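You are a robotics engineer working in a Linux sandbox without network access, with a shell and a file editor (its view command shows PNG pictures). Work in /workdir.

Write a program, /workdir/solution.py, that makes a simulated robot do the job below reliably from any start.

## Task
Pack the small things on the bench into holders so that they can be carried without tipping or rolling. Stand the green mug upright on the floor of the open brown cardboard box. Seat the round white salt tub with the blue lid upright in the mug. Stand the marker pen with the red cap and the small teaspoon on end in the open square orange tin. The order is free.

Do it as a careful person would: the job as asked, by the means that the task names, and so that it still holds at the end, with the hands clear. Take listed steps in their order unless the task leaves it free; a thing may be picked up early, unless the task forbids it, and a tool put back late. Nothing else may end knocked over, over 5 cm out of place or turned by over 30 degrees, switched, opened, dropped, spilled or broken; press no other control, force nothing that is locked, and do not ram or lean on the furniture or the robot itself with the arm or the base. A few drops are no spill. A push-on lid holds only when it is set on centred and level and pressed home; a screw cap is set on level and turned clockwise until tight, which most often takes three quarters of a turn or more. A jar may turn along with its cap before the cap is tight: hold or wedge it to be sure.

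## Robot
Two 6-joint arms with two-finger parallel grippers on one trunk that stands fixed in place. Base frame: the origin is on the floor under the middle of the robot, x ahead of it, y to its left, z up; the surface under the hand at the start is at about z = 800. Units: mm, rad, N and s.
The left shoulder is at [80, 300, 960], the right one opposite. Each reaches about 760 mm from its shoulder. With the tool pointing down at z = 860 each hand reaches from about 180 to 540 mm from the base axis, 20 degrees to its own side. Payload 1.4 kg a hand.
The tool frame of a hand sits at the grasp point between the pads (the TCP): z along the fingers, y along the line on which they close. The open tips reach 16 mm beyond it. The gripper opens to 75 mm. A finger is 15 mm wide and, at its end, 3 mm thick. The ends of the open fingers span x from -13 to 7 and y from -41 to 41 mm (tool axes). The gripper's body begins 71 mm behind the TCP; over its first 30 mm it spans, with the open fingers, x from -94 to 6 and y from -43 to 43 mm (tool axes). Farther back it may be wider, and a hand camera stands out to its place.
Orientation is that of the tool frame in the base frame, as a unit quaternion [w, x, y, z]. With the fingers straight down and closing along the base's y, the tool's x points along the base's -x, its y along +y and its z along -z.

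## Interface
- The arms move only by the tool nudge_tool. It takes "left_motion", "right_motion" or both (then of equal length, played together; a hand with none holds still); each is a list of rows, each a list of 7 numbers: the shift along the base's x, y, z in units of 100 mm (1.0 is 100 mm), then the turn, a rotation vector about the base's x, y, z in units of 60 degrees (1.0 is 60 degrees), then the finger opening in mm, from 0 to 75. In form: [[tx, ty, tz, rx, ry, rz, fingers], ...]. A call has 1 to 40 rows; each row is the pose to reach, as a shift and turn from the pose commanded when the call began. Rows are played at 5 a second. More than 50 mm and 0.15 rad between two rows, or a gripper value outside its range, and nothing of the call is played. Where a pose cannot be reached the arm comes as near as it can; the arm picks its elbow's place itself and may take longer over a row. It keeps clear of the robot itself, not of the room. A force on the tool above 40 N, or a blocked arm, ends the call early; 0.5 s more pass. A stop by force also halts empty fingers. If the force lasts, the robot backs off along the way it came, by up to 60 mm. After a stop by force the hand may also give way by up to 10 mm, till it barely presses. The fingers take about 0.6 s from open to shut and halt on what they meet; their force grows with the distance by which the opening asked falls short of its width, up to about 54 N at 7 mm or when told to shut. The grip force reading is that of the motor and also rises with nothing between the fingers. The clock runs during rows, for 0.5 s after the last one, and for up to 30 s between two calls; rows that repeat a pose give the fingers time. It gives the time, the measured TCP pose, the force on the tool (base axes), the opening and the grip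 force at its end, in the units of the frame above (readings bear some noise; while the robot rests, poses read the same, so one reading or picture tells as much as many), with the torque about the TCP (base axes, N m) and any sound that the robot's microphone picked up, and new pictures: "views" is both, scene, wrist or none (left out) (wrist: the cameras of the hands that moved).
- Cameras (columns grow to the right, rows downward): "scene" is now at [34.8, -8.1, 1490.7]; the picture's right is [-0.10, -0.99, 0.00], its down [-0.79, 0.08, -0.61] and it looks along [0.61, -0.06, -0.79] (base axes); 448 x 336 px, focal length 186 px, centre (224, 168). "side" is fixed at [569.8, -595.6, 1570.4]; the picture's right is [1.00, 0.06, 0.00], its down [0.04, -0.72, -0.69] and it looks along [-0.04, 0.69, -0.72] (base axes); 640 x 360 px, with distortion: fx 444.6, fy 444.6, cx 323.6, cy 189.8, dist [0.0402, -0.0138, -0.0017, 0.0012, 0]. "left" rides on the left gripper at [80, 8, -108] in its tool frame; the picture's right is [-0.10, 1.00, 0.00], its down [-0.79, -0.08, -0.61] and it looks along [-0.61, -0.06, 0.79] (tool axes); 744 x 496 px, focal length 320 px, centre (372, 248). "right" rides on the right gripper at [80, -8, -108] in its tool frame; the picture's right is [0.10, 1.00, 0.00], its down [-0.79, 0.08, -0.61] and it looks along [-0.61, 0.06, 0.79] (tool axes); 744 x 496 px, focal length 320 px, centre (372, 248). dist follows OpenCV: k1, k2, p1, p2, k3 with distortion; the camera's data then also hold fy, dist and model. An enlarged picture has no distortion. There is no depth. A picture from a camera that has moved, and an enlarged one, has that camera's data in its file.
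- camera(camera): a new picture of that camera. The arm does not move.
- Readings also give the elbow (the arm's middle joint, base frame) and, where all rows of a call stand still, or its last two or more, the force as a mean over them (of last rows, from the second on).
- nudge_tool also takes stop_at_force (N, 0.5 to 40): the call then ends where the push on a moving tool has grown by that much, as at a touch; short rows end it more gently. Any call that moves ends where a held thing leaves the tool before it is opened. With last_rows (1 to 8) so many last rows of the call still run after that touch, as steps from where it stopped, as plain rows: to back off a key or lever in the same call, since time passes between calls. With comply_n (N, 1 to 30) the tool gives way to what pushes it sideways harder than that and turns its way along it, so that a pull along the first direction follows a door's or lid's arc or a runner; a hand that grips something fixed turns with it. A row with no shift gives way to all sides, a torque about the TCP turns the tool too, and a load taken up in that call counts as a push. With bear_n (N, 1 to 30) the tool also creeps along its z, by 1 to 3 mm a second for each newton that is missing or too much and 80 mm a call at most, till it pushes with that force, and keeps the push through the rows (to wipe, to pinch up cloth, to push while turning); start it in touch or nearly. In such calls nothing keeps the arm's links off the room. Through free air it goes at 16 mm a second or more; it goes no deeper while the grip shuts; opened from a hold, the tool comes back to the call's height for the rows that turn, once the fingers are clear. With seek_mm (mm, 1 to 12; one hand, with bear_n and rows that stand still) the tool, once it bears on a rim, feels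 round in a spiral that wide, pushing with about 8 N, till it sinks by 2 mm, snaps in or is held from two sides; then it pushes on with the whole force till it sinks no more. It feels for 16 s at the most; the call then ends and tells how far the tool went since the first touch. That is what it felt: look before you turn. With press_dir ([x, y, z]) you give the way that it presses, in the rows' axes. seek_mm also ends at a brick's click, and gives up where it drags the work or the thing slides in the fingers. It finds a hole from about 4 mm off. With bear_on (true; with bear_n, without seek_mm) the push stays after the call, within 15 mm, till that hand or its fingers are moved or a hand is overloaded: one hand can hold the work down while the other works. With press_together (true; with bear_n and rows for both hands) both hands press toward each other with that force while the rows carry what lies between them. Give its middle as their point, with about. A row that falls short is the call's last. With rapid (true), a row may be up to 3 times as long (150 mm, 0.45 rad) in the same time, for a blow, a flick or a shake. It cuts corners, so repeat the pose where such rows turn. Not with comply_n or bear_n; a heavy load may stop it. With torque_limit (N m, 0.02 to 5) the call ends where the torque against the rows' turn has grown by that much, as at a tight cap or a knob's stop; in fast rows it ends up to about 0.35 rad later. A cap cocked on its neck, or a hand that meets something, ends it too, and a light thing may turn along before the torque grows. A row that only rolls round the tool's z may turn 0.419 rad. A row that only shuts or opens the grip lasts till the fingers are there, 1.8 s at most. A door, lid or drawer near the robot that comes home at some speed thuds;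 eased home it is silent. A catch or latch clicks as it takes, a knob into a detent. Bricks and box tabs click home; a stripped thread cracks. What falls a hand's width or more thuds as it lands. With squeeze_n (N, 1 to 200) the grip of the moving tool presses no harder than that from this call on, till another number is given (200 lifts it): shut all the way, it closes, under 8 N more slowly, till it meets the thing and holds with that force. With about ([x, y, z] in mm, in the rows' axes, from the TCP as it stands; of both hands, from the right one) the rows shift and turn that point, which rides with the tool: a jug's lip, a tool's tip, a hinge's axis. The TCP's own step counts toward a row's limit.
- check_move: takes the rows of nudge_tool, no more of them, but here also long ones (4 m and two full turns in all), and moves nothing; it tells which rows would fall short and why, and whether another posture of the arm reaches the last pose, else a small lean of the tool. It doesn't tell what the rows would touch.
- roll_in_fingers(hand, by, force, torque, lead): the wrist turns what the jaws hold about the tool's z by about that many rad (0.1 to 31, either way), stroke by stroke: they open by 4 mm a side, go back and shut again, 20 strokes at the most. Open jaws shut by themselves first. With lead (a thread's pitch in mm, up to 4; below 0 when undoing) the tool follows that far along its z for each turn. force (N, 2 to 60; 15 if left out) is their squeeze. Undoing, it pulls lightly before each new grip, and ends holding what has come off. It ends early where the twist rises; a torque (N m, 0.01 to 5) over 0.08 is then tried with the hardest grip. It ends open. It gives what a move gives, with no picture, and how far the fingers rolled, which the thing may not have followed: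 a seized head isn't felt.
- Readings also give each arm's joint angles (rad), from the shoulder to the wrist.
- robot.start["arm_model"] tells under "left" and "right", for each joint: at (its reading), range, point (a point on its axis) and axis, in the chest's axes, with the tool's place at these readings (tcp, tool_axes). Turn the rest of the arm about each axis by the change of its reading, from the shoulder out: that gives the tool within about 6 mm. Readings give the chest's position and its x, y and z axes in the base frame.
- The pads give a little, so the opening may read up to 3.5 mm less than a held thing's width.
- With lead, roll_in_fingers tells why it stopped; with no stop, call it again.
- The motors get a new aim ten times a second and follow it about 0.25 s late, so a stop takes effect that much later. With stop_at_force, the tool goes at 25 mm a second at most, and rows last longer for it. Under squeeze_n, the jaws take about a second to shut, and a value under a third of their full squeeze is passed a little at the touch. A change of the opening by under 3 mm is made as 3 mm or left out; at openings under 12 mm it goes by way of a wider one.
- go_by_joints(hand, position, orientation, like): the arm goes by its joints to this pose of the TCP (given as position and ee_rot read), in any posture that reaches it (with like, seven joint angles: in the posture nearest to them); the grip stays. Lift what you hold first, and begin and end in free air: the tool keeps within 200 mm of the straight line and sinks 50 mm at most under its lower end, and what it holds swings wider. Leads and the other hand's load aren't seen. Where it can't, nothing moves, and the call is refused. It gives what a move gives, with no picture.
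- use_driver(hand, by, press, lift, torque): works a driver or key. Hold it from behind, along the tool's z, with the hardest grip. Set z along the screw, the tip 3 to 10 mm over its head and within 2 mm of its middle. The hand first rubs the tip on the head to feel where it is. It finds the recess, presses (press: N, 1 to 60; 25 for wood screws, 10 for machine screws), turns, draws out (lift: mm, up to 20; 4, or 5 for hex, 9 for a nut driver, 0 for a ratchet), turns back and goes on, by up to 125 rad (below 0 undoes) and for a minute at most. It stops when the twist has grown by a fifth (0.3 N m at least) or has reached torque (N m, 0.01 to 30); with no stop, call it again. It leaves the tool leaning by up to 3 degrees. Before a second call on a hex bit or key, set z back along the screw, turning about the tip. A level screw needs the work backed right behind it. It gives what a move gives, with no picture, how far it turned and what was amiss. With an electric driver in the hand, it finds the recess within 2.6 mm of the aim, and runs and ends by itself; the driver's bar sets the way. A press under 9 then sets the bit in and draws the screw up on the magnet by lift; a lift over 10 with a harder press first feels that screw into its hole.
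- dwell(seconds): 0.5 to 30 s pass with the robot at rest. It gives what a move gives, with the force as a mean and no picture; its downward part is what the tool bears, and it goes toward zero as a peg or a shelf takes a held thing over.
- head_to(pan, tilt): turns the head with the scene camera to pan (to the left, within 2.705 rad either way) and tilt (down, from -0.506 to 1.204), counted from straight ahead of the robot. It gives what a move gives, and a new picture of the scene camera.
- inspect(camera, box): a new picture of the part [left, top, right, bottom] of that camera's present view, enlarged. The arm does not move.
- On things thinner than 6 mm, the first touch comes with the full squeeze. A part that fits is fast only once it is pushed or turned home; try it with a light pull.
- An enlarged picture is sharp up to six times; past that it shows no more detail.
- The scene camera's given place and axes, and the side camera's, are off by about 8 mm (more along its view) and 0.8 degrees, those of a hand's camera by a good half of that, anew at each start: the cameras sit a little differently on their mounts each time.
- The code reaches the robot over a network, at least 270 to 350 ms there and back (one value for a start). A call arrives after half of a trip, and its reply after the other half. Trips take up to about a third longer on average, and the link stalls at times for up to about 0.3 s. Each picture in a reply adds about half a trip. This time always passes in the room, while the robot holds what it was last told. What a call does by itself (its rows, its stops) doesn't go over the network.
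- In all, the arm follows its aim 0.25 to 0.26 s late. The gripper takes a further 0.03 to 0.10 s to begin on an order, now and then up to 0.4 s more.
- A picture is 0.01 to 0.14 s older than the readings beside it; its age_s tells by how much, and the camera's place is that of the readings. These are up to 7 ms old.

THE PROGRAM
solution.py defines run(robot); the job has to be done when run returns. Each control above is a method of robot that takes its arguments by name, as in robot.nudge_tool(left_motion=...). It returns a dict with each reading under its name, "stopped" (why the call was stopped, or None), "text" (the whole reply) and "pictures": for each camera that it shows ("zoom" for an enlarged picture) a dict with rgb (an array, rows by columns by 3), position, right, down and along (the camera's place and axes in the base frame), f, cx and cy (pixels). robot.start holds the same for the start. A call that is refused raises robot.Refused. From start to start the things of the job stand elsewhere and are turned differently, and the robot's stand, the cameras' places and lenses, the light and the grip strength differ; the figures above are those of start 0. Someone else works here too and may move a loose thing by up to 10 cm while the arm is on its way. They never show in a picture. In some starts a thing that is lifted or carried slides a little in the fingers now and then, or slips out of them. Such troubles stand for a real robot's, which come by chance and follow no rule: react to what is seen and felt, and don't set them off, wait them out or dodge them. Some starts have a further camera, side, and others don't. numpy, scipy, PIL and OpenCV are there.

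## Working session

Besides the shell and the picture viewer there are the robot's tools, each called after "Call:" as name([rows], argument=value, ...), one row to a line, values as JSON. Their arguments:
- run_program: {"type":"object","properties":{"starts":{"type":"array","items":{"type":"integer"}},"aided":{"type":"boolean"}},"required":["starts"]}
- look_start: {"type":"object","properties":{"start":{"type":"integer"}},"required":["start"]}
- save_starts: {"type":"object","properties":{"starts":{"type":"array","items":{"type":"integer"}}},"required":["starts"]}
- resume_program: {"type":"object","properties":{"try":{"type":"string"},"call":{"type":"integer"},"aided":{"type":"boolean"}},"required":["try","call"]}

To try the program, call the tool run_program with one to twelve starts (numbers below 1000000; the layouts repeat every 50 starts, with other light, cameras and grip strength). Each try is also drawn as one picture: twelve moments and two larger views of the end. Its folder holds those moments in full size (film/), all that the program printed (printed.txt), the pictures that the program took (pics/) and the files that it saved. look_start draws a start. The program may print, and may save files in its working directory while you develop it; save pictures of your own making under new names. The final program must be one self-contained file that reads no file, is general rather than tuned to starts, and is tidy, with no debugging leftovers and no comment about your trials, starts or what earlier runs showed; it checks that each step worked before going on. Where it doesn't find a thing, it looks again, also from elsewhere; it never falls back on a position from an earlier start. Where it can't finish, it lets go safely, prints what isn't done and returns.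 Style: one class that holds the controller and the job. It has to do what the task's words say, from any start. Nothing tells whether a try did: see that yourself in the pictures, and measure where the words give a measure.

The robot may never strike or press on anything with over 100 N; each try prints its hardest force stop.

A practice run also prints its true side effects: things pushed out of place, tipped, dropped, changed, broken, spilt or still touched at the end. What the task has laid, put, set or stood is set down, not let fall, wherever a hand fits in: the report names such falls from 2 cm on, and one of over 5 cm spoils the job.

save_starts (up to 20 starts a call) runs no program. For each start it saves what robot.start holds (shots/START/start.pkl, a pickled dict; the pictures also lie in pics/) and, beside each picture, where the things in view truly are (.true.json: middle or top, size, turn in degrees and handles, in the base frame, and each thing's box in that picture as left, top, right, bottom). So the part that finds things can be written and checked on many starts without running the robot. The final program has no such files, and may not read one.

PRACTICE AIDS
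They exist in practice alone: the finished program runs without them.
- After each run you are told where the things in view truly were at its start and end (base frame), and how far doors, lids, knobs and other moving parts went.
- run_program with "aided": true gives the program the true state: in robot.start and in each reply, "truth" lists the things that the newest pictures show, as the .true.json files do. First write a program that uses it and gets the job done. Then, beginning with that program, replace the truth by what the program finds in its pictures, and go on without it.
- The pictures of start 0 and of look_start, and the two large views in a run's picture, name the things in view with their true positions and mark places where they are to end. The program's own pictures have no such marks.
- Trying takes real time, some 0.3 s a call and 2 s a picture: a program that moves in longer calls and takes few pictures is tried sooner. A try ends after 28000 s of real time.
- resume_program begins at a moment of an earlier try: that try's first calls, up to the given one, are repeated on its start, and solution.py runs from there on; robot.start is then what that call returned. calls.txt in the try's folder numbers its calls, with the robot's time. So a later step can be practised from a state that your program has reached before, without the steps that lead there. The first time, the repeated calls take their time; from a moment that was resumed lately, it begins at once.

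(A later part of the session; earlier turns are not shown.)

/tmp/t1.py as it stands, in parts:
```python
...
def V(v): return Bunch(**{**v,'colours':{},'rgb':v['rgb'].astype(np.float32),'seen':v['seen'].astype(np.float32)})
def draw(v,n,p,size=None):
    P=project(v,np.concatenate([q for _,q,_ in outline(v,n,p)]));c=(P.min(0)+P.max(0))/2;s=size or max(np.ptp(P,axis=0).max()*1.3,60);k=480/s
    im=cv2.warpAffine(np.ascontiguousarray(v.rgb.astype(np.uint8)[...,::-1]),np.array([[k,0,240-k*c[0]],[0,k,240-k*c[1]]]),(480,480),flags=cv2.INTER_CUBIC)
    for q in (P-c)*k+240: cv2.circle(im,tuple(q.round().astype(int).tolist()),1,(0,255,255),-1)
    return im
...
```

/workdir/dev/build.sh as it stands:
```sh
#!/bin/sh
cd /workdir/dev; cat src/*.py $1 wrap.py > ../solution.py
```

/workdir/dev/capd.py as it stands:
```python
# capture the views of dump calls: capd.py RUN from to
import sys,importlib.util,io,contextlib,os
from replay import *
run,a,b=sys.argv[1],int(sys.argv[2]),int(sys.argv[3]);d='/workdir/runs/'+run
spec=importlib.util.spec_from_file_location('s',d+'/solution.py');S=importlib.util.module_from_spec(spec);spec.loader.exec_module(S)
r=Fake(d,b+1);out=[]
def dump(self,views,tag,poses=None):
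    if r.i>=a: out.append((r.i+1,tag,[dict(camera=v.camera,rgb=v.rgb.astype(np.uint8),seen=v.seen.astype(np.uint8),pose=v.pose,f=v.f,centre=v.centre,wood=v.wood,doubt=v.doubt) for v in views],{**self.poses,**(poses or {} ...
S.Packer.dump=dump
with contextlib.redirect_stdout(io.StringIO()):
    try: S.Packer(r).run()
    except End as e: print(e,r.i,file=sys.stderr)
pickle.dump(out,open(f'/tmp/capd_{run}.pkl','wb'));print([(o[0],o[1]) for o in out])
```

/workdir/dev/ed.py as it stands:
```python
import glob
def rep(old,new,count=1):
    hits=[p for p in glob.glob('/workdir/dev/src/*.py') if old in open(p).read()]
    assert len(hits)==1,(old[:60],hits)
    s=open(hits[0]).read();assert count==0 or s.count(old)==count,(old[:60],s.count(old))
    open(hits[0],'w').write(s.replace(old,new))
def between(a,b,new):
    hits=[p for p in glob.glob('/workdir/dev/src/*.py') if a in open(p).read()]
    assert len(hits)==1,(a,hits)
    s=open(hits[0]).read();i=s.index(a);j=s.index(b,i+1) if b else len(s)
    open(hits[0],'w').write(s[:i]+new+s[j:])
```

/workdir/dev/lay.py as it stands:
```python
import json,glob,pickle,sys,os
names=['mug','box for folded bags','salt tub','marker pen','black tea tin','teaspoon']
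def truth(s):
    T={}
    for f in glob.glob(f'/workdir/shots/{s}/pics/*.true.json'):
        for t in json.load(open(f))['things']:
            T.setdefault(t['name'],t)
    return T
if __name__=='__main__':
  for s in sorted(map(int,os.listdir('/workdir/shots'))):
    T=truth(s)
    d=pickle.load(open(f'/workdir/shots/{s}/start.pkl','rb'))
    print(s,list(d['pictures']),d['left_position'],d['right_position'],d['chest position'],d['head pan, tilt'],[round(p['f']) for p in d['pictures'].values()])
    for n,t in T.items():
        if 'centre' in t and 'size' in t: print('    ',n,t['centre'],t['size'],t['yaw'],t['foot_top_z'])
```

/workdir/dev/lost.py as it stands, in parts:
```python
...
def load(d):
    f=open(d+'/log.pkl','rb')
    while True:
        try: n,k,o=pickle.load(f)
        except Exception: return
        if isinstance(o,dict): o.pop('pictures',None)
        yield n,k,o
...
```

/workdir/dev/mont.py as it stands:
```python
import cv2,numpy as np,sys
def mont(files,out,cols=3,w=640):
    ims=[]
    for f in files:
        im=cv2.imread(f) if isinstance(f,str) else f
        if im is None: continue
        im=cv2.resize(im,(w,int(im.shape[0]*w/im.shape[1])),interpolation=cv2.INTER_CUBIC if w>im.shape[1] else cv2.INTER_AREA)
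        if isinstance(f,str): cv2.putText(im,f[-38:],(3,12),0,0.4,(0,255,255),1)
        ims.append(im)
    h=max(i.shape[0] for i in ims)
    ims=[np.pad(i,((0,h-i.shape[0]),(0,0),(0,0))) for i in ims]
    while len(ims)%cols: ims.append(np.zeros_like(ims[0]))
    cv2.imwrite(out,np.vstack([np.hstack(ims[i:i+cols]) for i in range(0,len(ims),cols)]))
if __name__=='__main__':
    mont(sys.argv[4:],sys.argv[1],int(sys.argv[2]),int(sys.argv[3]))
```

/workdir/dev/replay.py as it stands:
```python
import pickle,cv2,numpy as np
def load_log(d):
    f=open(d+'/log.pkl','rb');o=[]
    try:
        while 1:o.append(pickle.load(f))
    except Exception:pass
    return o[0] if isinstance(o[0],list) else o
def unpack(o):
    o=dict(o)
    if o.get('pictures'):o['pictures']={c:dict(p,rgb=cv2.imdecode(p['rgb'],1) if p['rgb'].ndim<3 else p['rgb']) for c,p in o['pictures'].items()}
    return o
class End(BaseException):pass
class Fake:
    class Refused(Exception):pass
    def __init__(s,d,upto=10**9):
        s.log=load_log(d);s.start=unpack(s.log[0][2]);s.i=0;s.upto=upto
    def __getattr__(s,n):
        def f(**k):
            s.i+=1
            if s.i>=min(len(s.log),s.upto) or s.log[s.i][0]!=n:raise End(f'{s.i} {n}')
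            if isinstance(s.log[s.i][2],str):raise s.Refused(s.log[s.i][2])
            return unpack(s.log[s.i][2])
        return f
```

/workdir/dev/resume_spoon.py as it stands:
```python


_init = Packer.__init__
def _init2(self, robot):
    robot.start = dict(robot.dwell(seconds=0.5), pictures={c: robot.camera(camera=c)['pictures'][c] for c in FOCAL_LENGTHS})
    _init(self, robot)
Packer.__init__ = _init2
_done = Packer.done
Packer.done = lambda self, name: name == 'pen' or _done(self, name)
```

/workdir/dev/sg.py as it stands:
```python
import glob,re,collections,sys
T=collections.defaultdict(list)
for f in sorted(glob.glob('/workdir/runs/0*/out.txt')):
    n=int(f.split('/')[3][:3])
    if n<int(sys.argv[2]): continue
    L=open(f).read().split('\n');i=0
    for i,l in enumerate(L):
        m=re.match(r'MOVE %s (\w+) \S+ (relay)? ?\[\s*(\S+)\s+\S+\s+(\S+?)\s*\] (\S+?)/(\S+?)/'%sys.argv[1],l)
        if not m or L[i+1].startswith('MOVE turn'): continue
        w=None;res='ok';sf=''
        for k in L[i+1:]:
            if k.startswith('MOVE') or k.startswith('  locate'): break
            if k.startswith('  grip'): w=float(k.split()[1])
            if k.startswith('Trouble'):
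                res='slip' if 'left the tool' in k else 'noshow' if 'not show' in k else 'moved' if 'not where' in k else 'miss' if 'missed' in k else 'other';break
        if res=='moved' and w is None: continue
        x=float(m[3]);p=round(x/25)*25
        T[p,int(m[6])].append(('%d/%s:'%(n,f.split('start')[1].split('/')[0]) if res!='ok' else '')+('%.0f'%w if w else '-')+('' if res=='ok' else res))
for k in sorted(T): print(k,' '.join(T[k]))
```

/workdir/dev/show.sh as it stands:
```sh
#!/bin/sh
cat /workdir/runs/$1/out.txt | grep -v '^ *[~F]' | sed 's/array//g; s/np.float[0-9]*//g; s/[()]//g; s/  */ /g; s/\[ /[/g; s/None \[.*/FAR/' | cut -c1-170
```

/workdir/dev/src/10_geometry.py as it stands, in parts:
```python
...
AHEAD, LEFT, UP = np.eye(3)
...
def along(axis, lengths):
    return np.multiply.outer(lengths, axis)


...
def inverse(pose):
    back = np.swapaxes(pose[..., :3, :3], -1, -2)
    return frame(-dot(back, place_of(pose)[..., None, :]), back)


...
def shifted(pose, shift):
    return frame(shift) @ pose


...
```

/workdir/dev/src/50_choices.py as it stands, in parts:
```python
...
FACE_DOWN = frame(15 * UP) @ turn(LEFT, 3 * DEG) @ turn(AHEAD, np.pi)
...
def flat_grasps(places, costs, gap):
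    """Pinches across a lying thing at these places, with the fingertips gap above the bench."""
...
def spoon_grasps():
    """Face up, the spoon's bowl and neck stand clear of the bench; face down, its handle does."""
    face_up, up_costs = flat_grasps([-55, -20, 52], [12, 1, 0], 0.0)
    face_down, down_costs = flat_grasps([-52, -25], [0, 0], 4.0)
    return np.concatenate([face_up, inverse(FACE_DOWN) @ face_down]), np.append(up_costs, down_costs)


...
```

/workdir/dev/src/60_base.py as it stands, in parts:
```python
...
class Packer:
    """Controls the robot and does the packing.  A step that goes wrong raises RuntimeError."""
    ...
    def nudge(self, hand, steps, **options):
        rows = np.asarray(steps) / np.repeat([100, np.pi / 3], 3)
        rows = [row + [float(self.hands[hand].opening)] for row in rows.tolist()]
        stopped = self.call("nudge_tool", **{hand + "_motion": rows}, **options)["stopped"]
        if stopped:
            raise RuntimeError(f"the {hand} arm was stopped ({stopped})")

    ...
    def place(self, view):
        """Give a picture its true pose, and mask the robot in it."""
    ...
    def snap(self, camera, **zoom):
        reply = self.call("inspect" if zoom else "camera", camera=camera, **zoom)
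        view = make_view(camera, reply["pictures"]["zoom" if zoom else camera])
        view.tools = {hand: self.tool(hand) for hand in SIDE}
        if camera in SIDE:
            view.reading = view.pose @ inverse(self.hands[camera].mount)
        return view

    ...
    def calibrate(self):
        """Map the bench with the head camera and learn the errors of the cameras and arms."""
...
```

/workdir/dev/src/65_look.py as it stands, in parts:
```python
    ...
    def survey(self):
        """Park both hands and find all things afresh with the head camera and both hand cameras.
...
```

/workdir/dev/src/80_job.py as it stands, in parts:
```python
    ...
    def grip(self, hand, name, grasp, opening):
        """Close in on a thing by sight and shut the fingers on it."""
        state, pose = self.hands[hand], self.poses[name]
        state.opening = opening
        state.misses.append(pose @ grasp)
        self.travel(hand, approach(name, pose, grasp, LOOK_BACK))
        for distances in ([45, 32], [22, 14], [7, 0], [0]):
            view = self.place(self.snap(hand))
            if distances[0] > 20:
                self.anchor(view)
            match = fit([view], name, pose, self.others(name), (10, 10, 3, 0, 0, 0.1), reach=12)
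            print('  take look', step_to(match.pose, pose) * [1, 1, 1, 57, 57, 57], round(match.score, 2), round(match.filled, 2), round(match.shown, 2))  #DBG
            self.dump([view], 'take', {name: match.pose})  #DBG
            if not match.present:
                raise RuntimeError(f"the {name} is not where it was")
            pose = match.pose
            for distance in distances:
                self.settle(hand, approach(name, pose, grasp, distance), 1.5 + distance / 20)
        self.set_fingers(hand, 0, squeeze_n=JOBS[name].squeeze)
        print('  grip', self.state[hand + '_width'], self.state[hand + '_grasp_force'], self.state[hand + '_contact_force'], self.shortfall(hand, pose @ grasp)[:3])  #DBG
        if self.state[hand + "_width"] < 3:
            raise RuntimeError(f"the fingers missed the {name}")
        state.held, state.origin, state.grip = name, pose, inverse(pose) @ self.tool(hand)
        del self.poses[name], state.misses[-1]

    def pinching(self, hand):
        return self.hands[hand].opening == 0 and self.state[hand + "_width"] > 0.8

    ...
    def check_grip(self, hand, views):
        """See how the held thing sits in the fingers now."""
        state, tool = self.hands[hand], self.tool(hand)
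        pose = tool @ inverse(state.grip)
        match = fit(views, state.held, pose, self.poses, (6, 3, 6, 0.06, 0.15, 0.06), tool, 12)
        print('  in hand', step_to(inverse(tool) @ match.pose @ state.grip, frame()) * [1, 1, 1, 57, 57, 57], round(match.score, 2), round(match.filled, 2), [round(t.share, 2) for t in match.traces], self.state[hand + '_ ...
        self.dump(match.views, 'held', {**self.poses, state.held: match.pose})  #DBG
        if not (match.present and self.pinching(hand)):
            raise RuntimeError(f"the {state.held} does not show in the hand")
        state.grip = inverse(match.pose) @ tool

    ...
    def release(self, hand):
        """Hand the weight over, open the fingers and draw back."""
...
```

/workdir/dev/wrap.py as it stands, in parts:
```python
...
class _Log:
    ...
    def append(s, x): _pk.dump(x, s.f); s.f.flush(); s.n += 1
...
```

```bash
cd /workdir/dev && grep -H -E '^MOVE spoon.*/(2[18]|35|42|49|56)/' /workdir/runs/0[123]*/out.txt | sed 's/.*runs.//; s/out.txt//' | cut -c1-100; python3 sg.py pen 18; python3 sg.py tub 18; python3 sg.py mug 18 | tr ' ' '\n' | grep ':' | tr '\n' ' '
```

```text
012_start0/:MOVE spoon right 9.4 relay [-15.    0.   16.6] 12/42/0 call 400
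019_start0/:MOVE spoon right 12.8  [57.   0.  16.6] 12/42/0 call 301
019_start31/:MOVE spoon right 11.1 relay [-15.    0.   16.6] 1/42/0 call 288
024_start22/:MOVE spoon right 11.4  [56.2  0.  17.1] 5/35/0 call 229
024_start27/:MOVE spoon right 12.2  [55.3  0.  17.4] -29/28/0 call 326
024_start27/:MOVE spoon right 13.0  [54.4  0.  17.4] -29/21/0 call 380
029_start32/:MOVE spoon right 13.1 relay [48.7  0.  17.4] -2/28/0 call 268
029_start34/:MOVE spoon left 14.0 relay [-22.4   0.   17.4] -80/21/0 call 257
030_start103/:MOVE spoon right 17.8 relay [-23.3   0.   17.4] 12/28/0 call 411
030_start103/:MOVE spoon right 26.3  [-59.6   0.   -9.7] -11/42/-0 call 440
030_start103/:MOVE spoon right 23.4 relay [48.7  0.  17.4] 15/28/0 call 498
030_start103/:MOVE spoon right 27.9 relay [48.7  0.  17.4] 14/28/0 call 574
030_start103/:MOVE spoon right 27.7 relay [-25.    0.   16.6] 13/42/0 call 612
030_start120/:MOVE spoon right 15.5 relay [-17.6   0.   17.4] 22/21/0 call 495
030_start120/:MOVE spoon right 14.5 relay [55.3  0.  17.4] 22/28/0 call 508
030_start120/:MOVE spoon right 18.4 relay [-15.    0.   16.6] 22/42/0 call 527
030_start120/:MOVE spoon right 19.4 relay [57.   0.  16.6] 22/42/0 call 540
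030_start120/:MOVE spoon right 23.0 relay [54.4  0.  17.4] 22/21/0 call 579
030_start39/:MOVE spoon right 12.1 relay [48.7  0.  17.4] 92/28/0 call 244
031_start100/:MOVE spoon right 10.6  [57.   0.  16.6] 12/42/0 call 349
034_start103/:MOVE spoon right 10.9  [-56.4   0.   -3.2] -11/35/-0 call 71
035_start104/:MOVE spoon right 26.6 relay [-15.    0.   16.6] 91/42/0 call 70
035_start104/:MOVE spoon right 29.6 relay [-25.    0.   16.6] -89/42/0 call 87
035_start104/:MOVE spoon right 27.8 relay [-15.    0.   16.6] 91/42/0 call 97
035_start104/:MOVE spoon right 33.1 relay [-16.7   0.   17.4] 91/28/0 call 126
035_start104/:MOVE spoon right 14.5 relay [56.2  0.  17.1] 61/35/0 call 178
036_start104/:MOVE spoon right 27.4 relay [-15.    0.   16.6] 91/42/0 call 70
037_start111/:MOVE spoon right 14.0 relay [-24.2   0.   17.1] 71/35/0 call 261
037_start116/:MOVE spoon right 10.7  [56.2  0.  17.1] 41/35/0 call 246
037_start116/:MOVE spoon right 10.4  [57.   0.  16.6] 30/42/0 call 291
037_start116/:MOVE spoon right 10.1  [56.2  0.  17.1] 36/35/0 call 335
037_start116/:MOVE spoon right 10.0  [56.2  0.  17.1] 33/35/0 call 381
037_start116/:MOVE spoon right 9.8  [56.2  0.  17.1] 28/35/0 call 425
037_start116/:MOVE spoon right 9.7  [56.2  0.  17.1] 33/35/0 call 466
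037_start116/:MOVE spoon right 12.6  [54.4  0.  17.4] 36/21/0 call 577
(-50, -21) 16 16 16
(-50, -14) 16 16 16 16 16 16 16 16 16 16 16 16
(-50, -7) 16 16 16 16 16 16 16 16 16
(-50, 0) 16 16 16 16
(-50, 7) 16
(-50, 28) 16 16
(-50, 42) 16 16
(0, 21) 16 16 16
(0, 28) 16 16 16
(0, 42) 16
(50, -21) 19
(50, -14) 20 19 20 20 20 20 19
(50, -7) 19 23/15:19slip 20 19 19 19 19 20
(50, 0) 19 19 20 20 19 19
(50, 14) 19 19
(50, 42) 19
(0, -36) 57
(0, -20) 57 53 53
(0, 46) 57 57 57
(0, 54) 57 57 57 57 55 57 57 57 57 57 57
(0, 62) 57 55 56 56 57 56 57 56 56 56 29/32:57slip 57 56 57 57 56 57 56 57 57
(0, 70) 56 55 55 55 55 55 55 58 55 56 56 55 56 29/35:56noshow 55 55 30/120:56slip 55 56 57 56 55 56 56 55 57 56 56 54 56 56 55
27/69:-other 27/69:-other 27/69:-other 30/38:8slip 23/20:9slip 24/17:9slip 31/100:10slip 26/76:-other 26/76:-other 27/69:-other 27/69:-other 27/69:-other 27/69:-other 24/27:10slip 30/105:8slip 
```

```bash
cd /workdir && python3 - <<'E'
import json,glob
f=glob.glob('shots/0/pics/*scene*.true.json')[0]
d=json.load(open(f))
for t in (d if isinstance(d,list) else d.get('things',d)):
    if 'spoon' in str(t): print(t)
E
cd dev; python3 capd.py 037_start116 245 600 | cut -c1-600; cat /tmp/t3.py; grep -h -A4 -E '^MOVE spoon.*\[5' /workdir/runs/03[017]*/out.txt | grep -E 'take look' | tr -d '[]' | awk '{n++; z+=$5} END{print n, z/n}'
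```

```text
{'name': 'teaspoon', 'centre': [620.0, -196.0, 807.0], 'size': [140.0, 29.0, 14.0], 'yaw': -168.0, 'tilt': 0, 'foot_top_z': [800.0, 814.0], 'handles': [[639.0, -192.0, 807.0]], 'box': [242, 148, 255, 168]}
[(246, 'survey'), (248, 'take'), (254, 'take'), (258, 'take'), (262, 'take'), (267, 'held'), (293, 'take'), (299, 'take'), (302, 'take'), (308, 'take'), (313, 'held'), (337, 'take'), (343, 'take'), (346, 'take'), (349, 'take'), (358, 'held'), (383, 'take'), (389, 'take'), (392, 'take'), (396, 'take'), (405, 'held'), (427, 'take'), (433, 'take'), (436, 'take'), (439, 'take'), (446, 'held'), (468, 'take'), (475, 'take'), (478, 'take'), (482, 'take'), (495, 'take'), (501, 'take'), (505, 'take'), (508, 'take'), (535, 'survey'), (537, 'take'), (543, 'take'), (546, 'take'), (551, 'take'), (577, 'sur
from t1 import *
C={c[0]:c for c in pickle.load(open('/tmp/capd_035_start104.pkl','rb'))}
keys=[k for k in C if k<150 and k!=89 and C[k][1]=='take']
views=[V(v) for k in keys for v in C[k][2]]
for v in views: v.doubt=2
poses=dict(C[99][3]);p=poses.pop('spoon')
def model(z,slope,bz,bx):
    b=drum((21,z),(10,bz))*[1,0.66,1]; b[32:,0]+=bx; b[:,2]+=slope*b[:,0]
    THINGS['spoon'].parts[0]=('grey',b+49*AHEAD)
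for z,slope,bz in [(10.5,0,3),(9.5,-0.08,2),(9,-0.12,2),(8,-0.12,2),(8,-0.17,2),(9,-0.17,2),(7,-0.2,1),(8,-0.17,4)]:
    model(z,slope,bz,0)
    m=fit(views,'spoon',p,poses,spread=(20,20,0.5,0,0,0.2),reach=8)
    print(z,slope,bz,place_of(m.pose),round(agreement(m.traces),2),round(m.filled,2),np.array([agreement([t]) for t in m.traces])*10)
model(8.5,-0.15,2,0);m=fit(views,'spoon',p,poses,spread=(20,20,0.5,0,0,0.2),reach=8)
mont([draw(v,'spoon',m.pose) for v in m.views[1:9]],'/tmp/m.jpg',4,480)
168 0.102976601 camera 601
```

```bash
cd /tmp && cat > t6.py <<'E'
from t1 import *
C={c[0]:c for c in pickle.load(open('/tmp/capd_037_start116.pkl','rb'))}
print(list(C))
ims=[]
for keys in [(248,254,258,262),(293,299,302,308),(495,501,505,508)]:
    for k in keys: ims.append(draw(V(C[k][2][0]),'spoon',C[k][3]['spoon'],150 if k<400 else None))
mont(ims,'/tmp/m.jpg',4,380)
E
python3 t6.py
```

```text
[246, 248, 254, 258, 262, 267, 293, 299, 302, 308, 313, 337, 343, 346, 349, 358, 383, 389, 392, 396, 405, 427, 433, 436, 439, 446, 468, 475, 478, 482, 495, 501, 505, 508, 535, 537, 543, 546, 551, 577, 579, 585, 588, 595]
```

View /tmp/m.jpg

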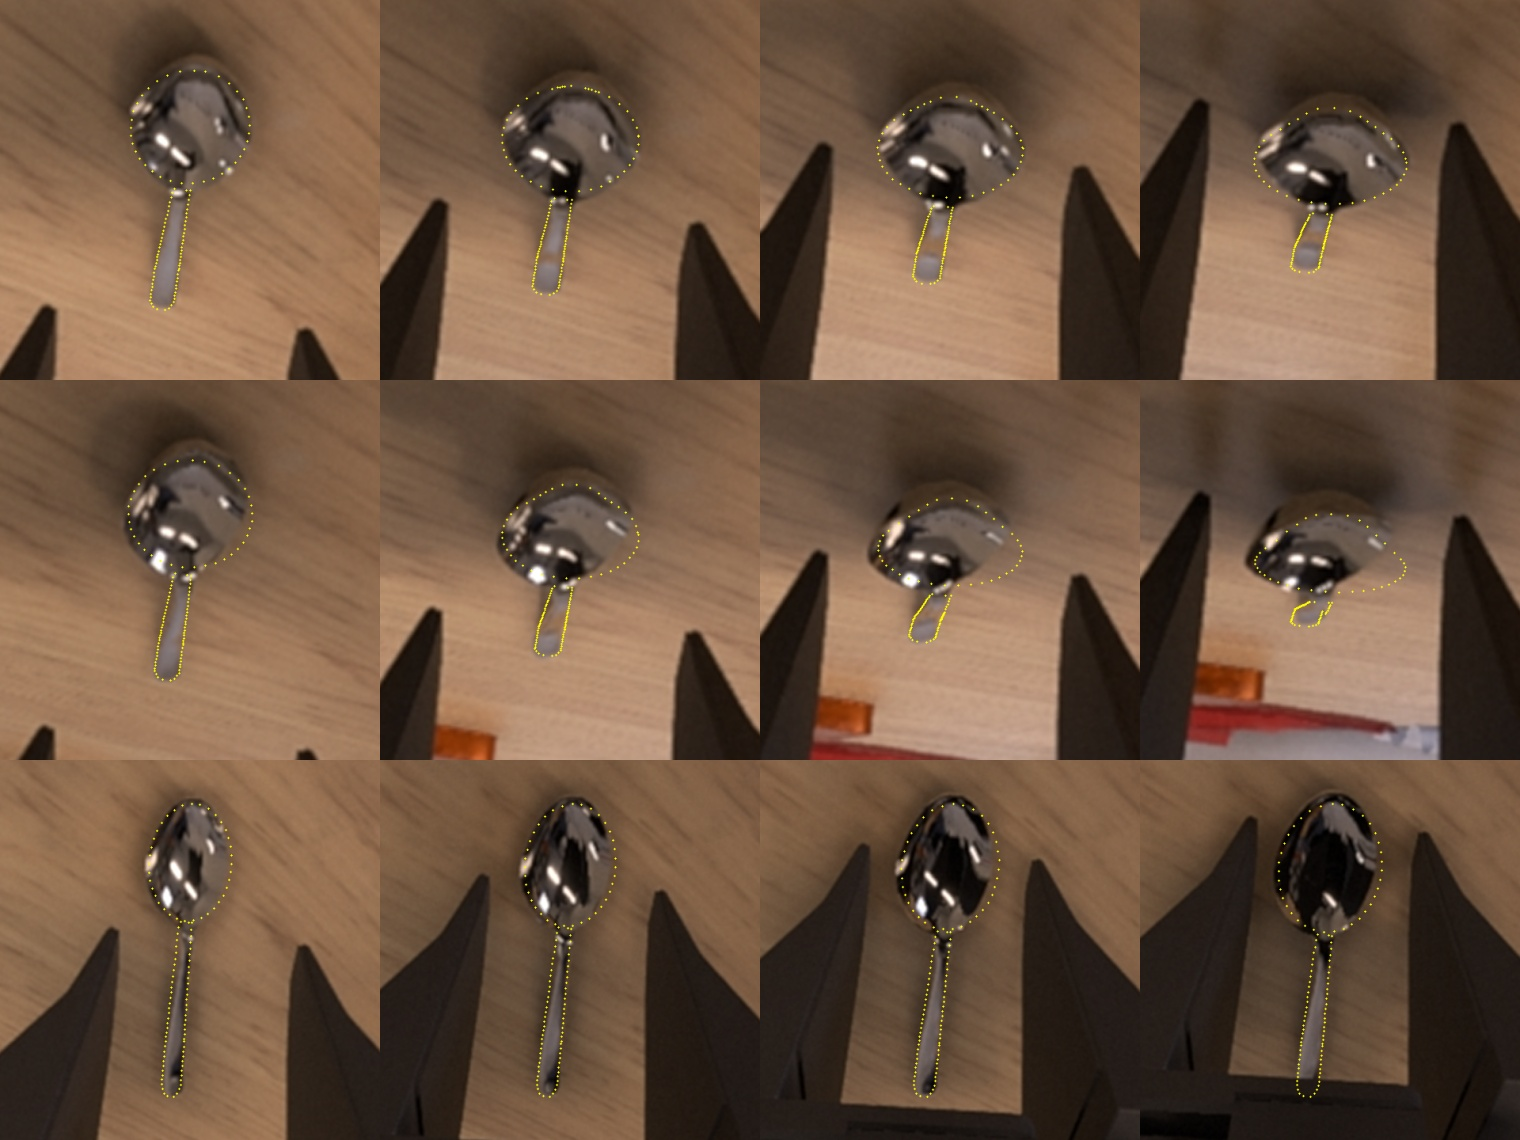

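```bash
cd /workdir/dev && cat resume_spoon.py > exp_bowl.py && cat >> exp_bowl.py <<'E'
def _g(place, lean, gap):
    G = flat_grasps([place], [0], gap)[0]
    return G[14 + (lean + 35) // 7]
def _runx(self):
    self.calibrate(); self.survey()
    def one(place, lean, gap):
        w = None
        try:
            self.grip('right', 'spoon', _g(place, lean, gap), 44); w = self.state['right_width']
            self.dump([self.place(self.snap('right'))], 'held')
            self.release('right')
        except RuntimeError as e:
            print('Trouble', e); self.survey()
        print('RESULT', place, lean, gap, w)
        return w and w > 22
    for rep in range(3):
        for v in [(46, 35, 0), (49, 35, 0), (52, 35, 0), (49, 35, -2)]:
            if not one(*v):
                self.survey(); one(52, 0, 0)
Packer.run = _runx
E
./build.sh exp_bowl.py
```

```text
(no output)
```

Call:
resume_program(try="037_start116", call=245)

```text
start 116: the program ran to its end; ended at 842 s after 424 calls; force stops 0; side effects: none; picture: runs/038_start116/film.png
truly, at the start (base frame, mm): mug middle [661.0, -15.0, 847.0], turned -33.0 degrees; bag box top [670.0, 213.0, 804.0], turned -168.0 degrees; salt tub middle [359.0, 205.0, 861.0], turned -92.0 degrees; marker pen middle [483.0, 30.0, 809.0], turned -34.0 degrees; black tea tin middle [432.0, -102.0, 856.0], turned 106.0 degrees; teaspoon middle [450.0, -319.0, 807.0], turned -139.0 degrees; box for folded bags middle [670.0, 213.0, 845.0], turned -168.0 degrees; rubber stamp middle [580.0, -540.0, 839.0], turned -90.0 degrees; left packing bench drawer middle [573.0, 138.0, 672.0], slid to 0.0 (shut 0.0, open 620.0); flour scoop middle [710.0, -395.0, 821.0], turned 0.0 degrees;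 lid middle [730.0, -230.0, 809.0], turned -90.0 degrees; ink pad middle [590.0, -670.0, 808.0], turned -90.0 degrees
truly, at the end (base frame, mm): mug middle [665.0, 236.0, 851.0], turned -13.0 degrees; bag box top [670.0, 213.0, 804.0], turned -168.0 degrees; salt tub middle [651.0, 241.0, 872.0], turned -76.0 degrees; marker pen middle [439.0, -91.0, 868.0], turned -114.0 degrees; black tea tin middle [432.0, -102.0, 856.0], turned 106.0 degrees; teaspoon middle [471.0, -285.0, 807.0], turned -142.0 degrees; flour scoop middle [710.0, -395.0, 821.0], turned 0.0 degrees; lid middle [730.0, -230.0, 809.0], turned -90.0 degrees; right packing bench drawer middle [573.0, -578.0, 672.0], slid to 0.0 (shut 0.0, open 620.0); ink pad middle [590.0, -670.0, 808.0], turned -90.0 degrees; cereal bowl middle [780.0, -560.0, 834.0], turned -90.0 degrees
truly, parts that move: left packing bench drawer slides from 0 (shut) to 620 (open) mm: 0 at the start, 0 to 0 on the way, 0 at the end; price checker switch turns from -7 (shut) to 7 (open) degrees: -7 at the start, -7 to -7 on the way, -7 at the end; right packing bench drawer slides from 0 (shut) to 620 (open) mm: 0 at the start, 0 to 0 on the way, 0 at the end
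```

```bash
cd /workdir/dev && ./show.sh 038_start116 | grep -E 'RESULT|grip|Trouble' | cut -c1-100
```

```text
 grip 27.4 35.4 [-1.7, 0.2, 1.3] [-2.3 -0.2 0.7]
RESULT 46 35 0 27.4
 grip 27.6 36.5 [-0.8, -0.4, 1.1] [0.1 -1.2 2. ]
RESULT 49 35 0 27.6
 grip 0.0 16.1 [-2.2, -0.2, 1.4] [0.6 0.4 0.5]
Trouble the fingers missed the spoon
RESULT 52 35 0 None
 grip 27.6 35.5 [2.8, -0.2, 3.1] [-0.5 -0.6 -0.6]
RESULT 52 0 0 27.6
 grip 27.6 36.2 [-1.4, 0.1, 2.9] [-0.9 -0.7 -0.7]
RESULT 49 35 -2 27.6
 grip 27.6 36.4 [-1.3, -0.1, 1.1] [0.8 -0.2 0.7]
RESULT 46 35 0 27.6
 grip 27.6 36.6 [0.6, -0.5, 0.9] [-0.6 -1.2 0.4]
RESULT 49 35 0 27.6
 grip 27.4 36.7 [-0.4, -0.7, 0.2] [0.4 -0.7 1.6]
RESULT 52 35 0 27.4
 grip 27.1 36.2 [-0.6, -0.9, 0.9] [-1.3 -0.1 0.1]
RESULT 49 35 -2 27.1
 grip 4.3 49.9 [-0.7, -0.2, 6.0] [-5.3 -1.4 -7.4]
RESULT 46 35 0 4.3
 grip 26.9 35.9 [1.3, 0.0, 7.5] [0.3 -0.6 -1.7]
RESULT 52 0 0 26.9
 grip 26.6 36.0 [0.8, 0.2, 2.6] [-0.2 0.3 -0.1]
RESULT 49 35 0 26.6
 grip 26.9 36.0 [-3.6, 0.3, 1.2] [0.4 -1.5 0.5]
RESULT 52 35 0 26.9
 grip 26.9 36.0 [-2.1, 0.2, 1.2] [-2.3 0.3 -0.5]
RESULT 49 35 -2 26.9
```

```bash
cd /workdir/dev && python3 - <<'E'
from replay import *
from mont import mont
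L=load_log('/workdir/runs/038_start116');ims=[]
for i,(n,k,o) in enumerate(L):
    if n=='nudge_tool' and 'squeeze_n' in k:
        im=unpack(L[i-1][2])['pictures']['right']['rgb'][150:290,300:440,::-1]
        im=cv2.resize(im,(300,300),interpolation=cv2.INTER_CUBIC)
        cv2.putText(im,f"{i} w={o['right_width']}",(3,14),0,0.5,(0,255,255),1);ims.append(im)
        print(i,L[i-2][2]['right_position'],np.subtract(o['right_position'],L[i-2][2]['right_position']).round(1),o['right_width'],L[i-2][2]['right_contact_force'])
mont(ims,'/tmp/m.jpg',5,300)
E
```

```text
86 [413.6, -348.5, 813.8] [ 1.7  0.5 -0.4] 27.4 [-2.3, -0.5, 1.3]
106 [411.2, -351.0, 814.0] [ 0.6  0.8 -1. ] 27.6 [0.6, -1.7, 1.9]
125 [409.3, -353.4, 814.6] [-0.1 -0.1 -0.1] 0.0 [-3.0, 1.2, 2.4]
181 [433.2, -334.0, 815.6] [-0.4  0.4 -0.1] 27.6 [6.9, -0.5, 0.8]
202 [432.4, -333.8, 812.4] [0.5 1.2 0. ] 27.6 [-2.7, 0.8, 3.2]
222 [434.0, -332.7, 815.6] [-1.6  0.  -1.7] 27.6 [-0.7, -0.5, 2.0]
242 [430.1, -333.9, 814.6] [ 1.1  0.  -0.1] 27.6 [-1.7, 0.3, 2.1]
263 [428.3, -336.4, 815.1] [-0.3  0.1 -1.9] 27.4 [0.3, -1.0, 0.7]Traceback (most recent call last):
  File "<stdin>", line 6, in <module>
KeyError: 'right'
```

View /tmp/m.jpg

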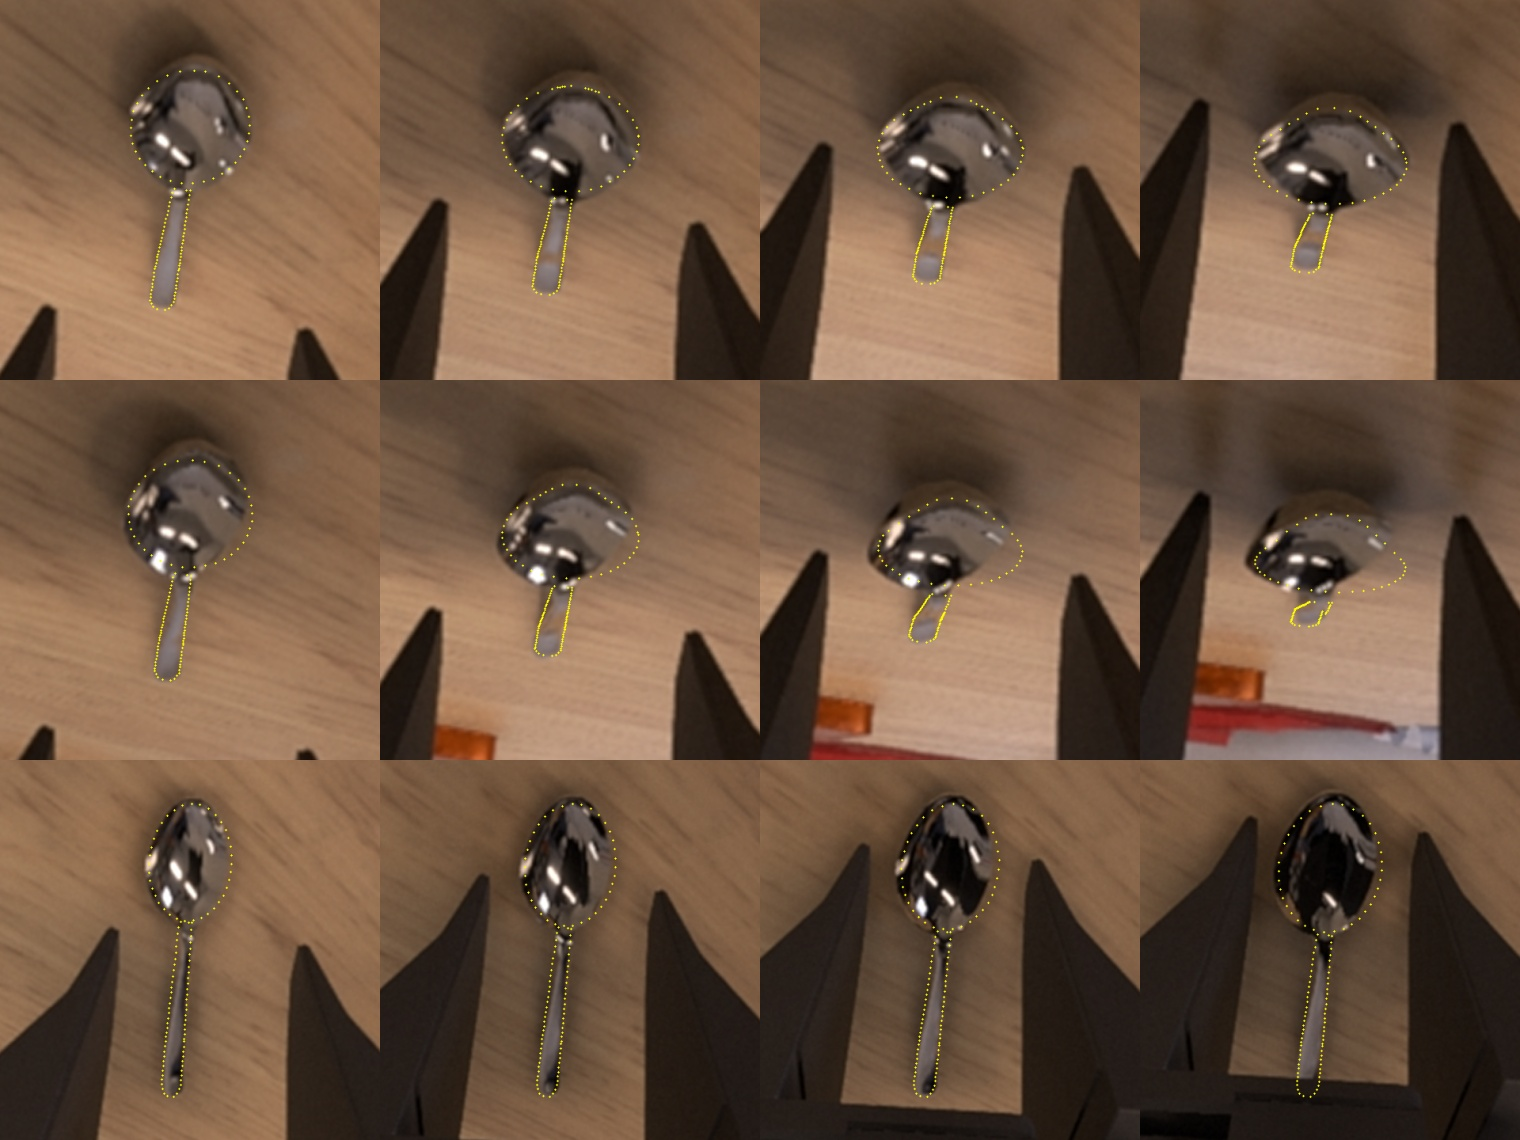

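```bash
cd /workdir/dev && cat feas.py; ./build.sh; time python3 feas.py spoon | tail -12 | cut -c1-400
```

```text
import sys;sys.path.insert(0,'/workdir')
from solution import *
j=Packer.__new__(Packer);j.random=np.random.default_rng(0);j.hands={h:Bunch(model=None,misses=[]) for h in SIDE}
n=sys.argv[1];g,c=JOBS[n].grasps;j.poses={}
yaws=np.arange(0,360,10)*DEG
print('    ',*[f'{y:5d}' for y in range(-500,1,100)])
for x in (220,250,280,320,400,480,520,560,600,640,680,720,760):
    row=[];row2=[]
    for y in range(-500,1,100):
        P=frame([x,y,BENCH])@turn(UP,yaws)
        C=np.minimum(*[j.handling_costs(h,n,P,g) for h in SIDE]);ok=np.isfinite(C).any(1)
        mid=np.isfinite(C[:,abs(g[:,0,3])<35]).any(1)
        row.append(ok.mean());row2.append((ok|np.any([np.roll(mid,k) for k in(-5,-3,3,5)],0)).mean())
    print(x,' ',*[f'{v:5.2f}' for v in row],'  |',*[f'{v:5.2f}' for v in row2])
250    1.00  1.00  1.00  1.00  1.00  1.00   |  1.00  1.00  1.00  1.00  1.00  1.00
280    1.00  1.00  1.00  1.00  1.00  1.00   |  1.00  1.00  1.00  1.00  1.00  1.00
320    1.00  1.00  1.00  1.00  1.00  1.00   |  1.00  1.00  1.00  1.00  1.00  1.00
400    1.00  1.00  1.00  1.00  1.00  1.00   |  1.00  1.00  1.00  1.00  1.00  1.00
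480    1.00  1.00  1.00  1.00  1.00  1.00   |  1.00  1.00  1.00  1.00  1.00  1.00
520    1.00  1.00  1.00  1.00  1.00  1.00   |  1.00  1.00  1.00  1.00  1.00  1.00
560    0.83  0.97  1.00  0.97  1.00  1.00   |  1.00  1.00  1.00  1.00  1.00  1.00
600    0.72  0.83  0.83  0.83  0.86  0.94   |  1.00  1.00  1.00  1.00  1.00  1.00
640    0.61  0.72  0.72  0.72  0.67  0.72   |  1.00  1.00  1.00  1.00  1.00  0.94
680    0.47  0.56  0.61  0.56  0.47  0.58   |  0.67  0.94  1.00  0.94  0.67  0.58
720    0.28  0.39  0.39  0.39  0.28  0.00   |  0.28  0.58  0.61  0.58  0.28  0.00
760    0.00  0.08  0.17  0.08  0.00  0.00   |  0.00  0.08  0.17  0.08  0.00  0.00
real	0m2.568s
user	0m2.353s
sys	0m0.364s
```

```bash
cd /workdir/dev && cat plantest.py
```

```text
import sys,time;sys.path.insert(0,'/workdir/dev')
from data import *
from lay import truth
def ang(p):
    c=axis_of(p,1);return '%.0f'%(np.arctan2(-p[2,0],-p[2,2])/DEG)
names=sys.argv[1].split(',')
for s in map(int,sys.argv[2:]):
    st=pickle.load(open(f'/workdir/shots/{s}/start.pkl','rb'));job=Packer(Bunch(start=st));T=truth(s)
    if any(m not in T for m in NAMES.values()): print(s,'incomplete');continue
    job.poses={n:true_pose(T[m],n) for n,m in NAMES.items()}
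    v=job.overview=job.cameras['scene'];v.wood=wood_shade([v])
    t=time.time();o=f'{s:2d}'
    for n in names:
        o+=f' | {n}'
        if n=='mug' and job.poses[n][0,3]>690:
            try:
                h,g,pull=job.plan_tow();o+=f' (tow {h[0]} {ang(job.poses[n]@g)} r{norm(apply(g,FINGER)[0,:2]):.0f} s{solve_arm(h,job.poses[n]@g).slack:.0f})'
            except RuntimeError: o+=' (no tow)'
        for k in range(3):
            m=job.plan(n)
            if m.cost==np.inf: o+=' INF';break
            g,c=m.spots or job.seats(n)
            c=c+job.handling_costs(m.hand,n,g,m.grasp[None])[:,0]
            o+=f" {m.hand[0].upper()}{m.cost:.0f} {ang(job.poses[n]@m.grasp)} s{solve_arm(m.hand,job.poses[n]@m.grasp).slack:.0f}"+(' >' if m.spots else (f" x{m.grasp[0,3]:.0f} {ang(g[c.argmin()]@m.grasp)}" if n in SLENDER else ''))
            job.poses[n]=g[c.argmin()]
            if not m.spots: break
    print(o,f'{time.time()-t:.0f}s',flush=True)
```

```bash
cd /workdir/dev && export OMP_NUM_THREADS=1 OPENBLAS_NUM_THREADS=1; (python3 plantest.py pen,spoon $(seq 0 39) > /tmp/p52.txt &  sleep 3; python3 - <<'E'
from ed import *
rep('flat_grasps([-55, -20, 52]','flat_grasps([-55, -20, 49]')
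rep('''        if not (match.present and self.pinching(hand)):
''','''        if not (match.present and self.pinching(hand)):
            state.misses.append(state.origin @ state.grip)
''')
E
./build.sh; python3 plantest.py pen,spoon $(seq 0 39) > /tmp/p49.txt; wait); paste <(sed 's/| pen.*| spoon//; s/ [0-9]*s$//' /tmp/p52.txt) <(sed 's/.*| spoon/ ||/; s/ [0-9]*s$//' /tmp/p49.txt)
```

```text
 0  R12 42 s146 x57 -44	 || R14 42 s143 x54 -44
 1  R8 -7 s82 x53 80	 || R9 -21 s101 x52 66
 2  R6 0 s89 x52 87	 || R8 0 s90 x50 87
 3  R8 0 s52 x52 86	 || R10 0 s54 x50 86
 4  R10 -14 s83 x54 72	 || R12 -7 s75 x50 79
 5  R8 -7 s124 x53 80	 || R10 -7 s123 x50 80
 6  R9 -21 s91 x55 65	 || R10 -7 s115 x50 79
 7  R13 -7 s90 > R7 0 s49 x52 87	 || R15 0 s106 > R9 -7 s96 x50 80
 8  R9 -21 s28 x55 66	 || R12 -21 s26 x52 66
 9  R10 -35 s113 x57 51	 || R12 -35 s112 x54 51
10  R10 7 s50 x52 93	 || R12 7 s53 x49 93
11  R15 7 s46 > R8 0 s91 x52 87	 || R16 7 s46 > R9 -7 s68 x50 79
12  R19 14 s135 > R10 -14 s101 x54 72	 || R20 42 s97 > R9 0 s88 x50 86
13  R6 0 s65 x52 86	 || R8 0 s67 x50 86
14  R10 -21 s106 x55 65	 || R11 -21 s107 x52 65
15  R8 -14 s72 x54 73	 || R10 -14 s73 x51 73
16  R14 0 s108 > L9 -7 s42 x53 80	 || R16 42 s101 x54 -45
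17  R7 -7 s95 x53 80	 || R9 -7 s96 x50 80
18  R7 0 s71 x52 86	 || R11 0 s73 x50 86
19  R6 0 s113 x52 87	 || R8 0 s114 x50 87
20  R16 0 s78 > R9 -7 s93 x53 79	 || R18 0 s75 > R10 0 s90 x50 86
21  R15 -7 s70 > R8 0 s64 x52 86	 || R17 0 s95 > R10 0 s84 x50 86
22  R16 28 s42 x55 -59	 || R20 28 s44 x52 -59
23  R9 -7 s111 x53 80	 || R10 0 s101 x50 87
24  R14 7 s111 x52 89	 || R14 0 s99 x50 86
25  R10 -7 s36 x53 79	 || R12 0 s24 x50 86
26  R12 7 s121 > R6 0 s51 x52 87	 || R14 7 s121 > R8 0 s101 x50 87
27  R15 0 s90 > L8 -7 s46 x53 80	 || R17 -7 s108 > R13 -7 s80 x50 79
28  L10 0 s65 > L3 0 s98 x52 87	 || L12 7 s63 > L5 0 s93 x50 87
29  R16 21 s124 > R6 -7 s62 x53 80	 || R17 14 s124 > R8 -7 s64 x50 80
30  R6 0 s101 x52 87	 || R8 0 s102 x50 87
31  L12 -14 s18 x54 73	 || L13 -14 s18 x51 73
32  R16 28 s98 > R8 0 s114 x52 86	 || R18 28 s101 > R10 0 s115 x50 86
33  R7 0 s74 x52 86	 || R8 0 s75 x50 86
34  R16 21 s102 > L12 -21 s57 x55 73	 || R18 7 s76 > L12 0 s51 x50 86
35  R7 -7 s43 x53 79	 || R9 -7 s41 x50 79
36  R6 -7 s60 x53 79	 || R9 -7 s62 x50 79
37  R15 0 s104 > R7 0 s75 x52 87	 || R17 0 s103 > R9 -7 s68 x50 80
38  R17 -7 s115 > R9 -28 s95 x56 58	 || R19 0 s42 > R9 -14 s94 x51 72
39  R16 28 s87 > R9 -7 s73 x53 79	 || R17 -7 s87 > R10 0 s101 x50 86
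```

```bash
cd /workdir/dev && export OMP_NUM_THREADS=1 OPENBLAS_NUM_THREADS=1; python3 - <<'E'
from ed import *
between('def spoon_grasps','def mug_seats','''def spoon_grasps():
    """Face up, the spoon's bowl and neck stand clear of the bench; face down, its handle does.

    Fingertips that lean in from beyond the bowl have to reach past its taper.
    """
    face_up, up_costs = flat_grasps([-55, -20, 52], [12, 1, 0], 0.0)
    face_down, down_costs = flat_grasps([-52, -25], [0, 0], 4.0)
    deeper = np.maximum(face_up[:, 0, 3] - 52.5, 0) * (face_up[:, 2, 0] < 0)
    grasps = shifted(face_up, along(-AHEAD, deeper)), inverse(FACE_DOWN) @ face_down
    return np.concatenate(grasps), np.append(up_costs + deeper / 2, down_costs)


''')
E
./build.sh; (python3 plantest.py pen,spoon 0 10 12 16 22 & python3 plantest.py pen,spoon 24 27 29 32 34; wait) | sed 's/| pen.*| spoon//'
```

```text
 0  R15 21 s54 > R8 -14 s33 x54 73 3s
24  R14 7 s111 x52 89 3s
10  R10 7 s50 x52 93 1s
27  R15 -14 s103 > R10 -7 s80 x53 79 3s
12  R19 7 s133 > R9 0 s108 x52 87 3s
29  R16 21 s124 > R6 -7 s62 x53 80 4s
16  R14 0 s108 > L9 -7 s42 x53 80 4s
32  R16 28 s98 > R8 0 s114 x52 86 3s
22  R21 28 s44 x52 -59 3s
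34  R16 21 s102 > L12 -21 s57 x55 73 6s
```

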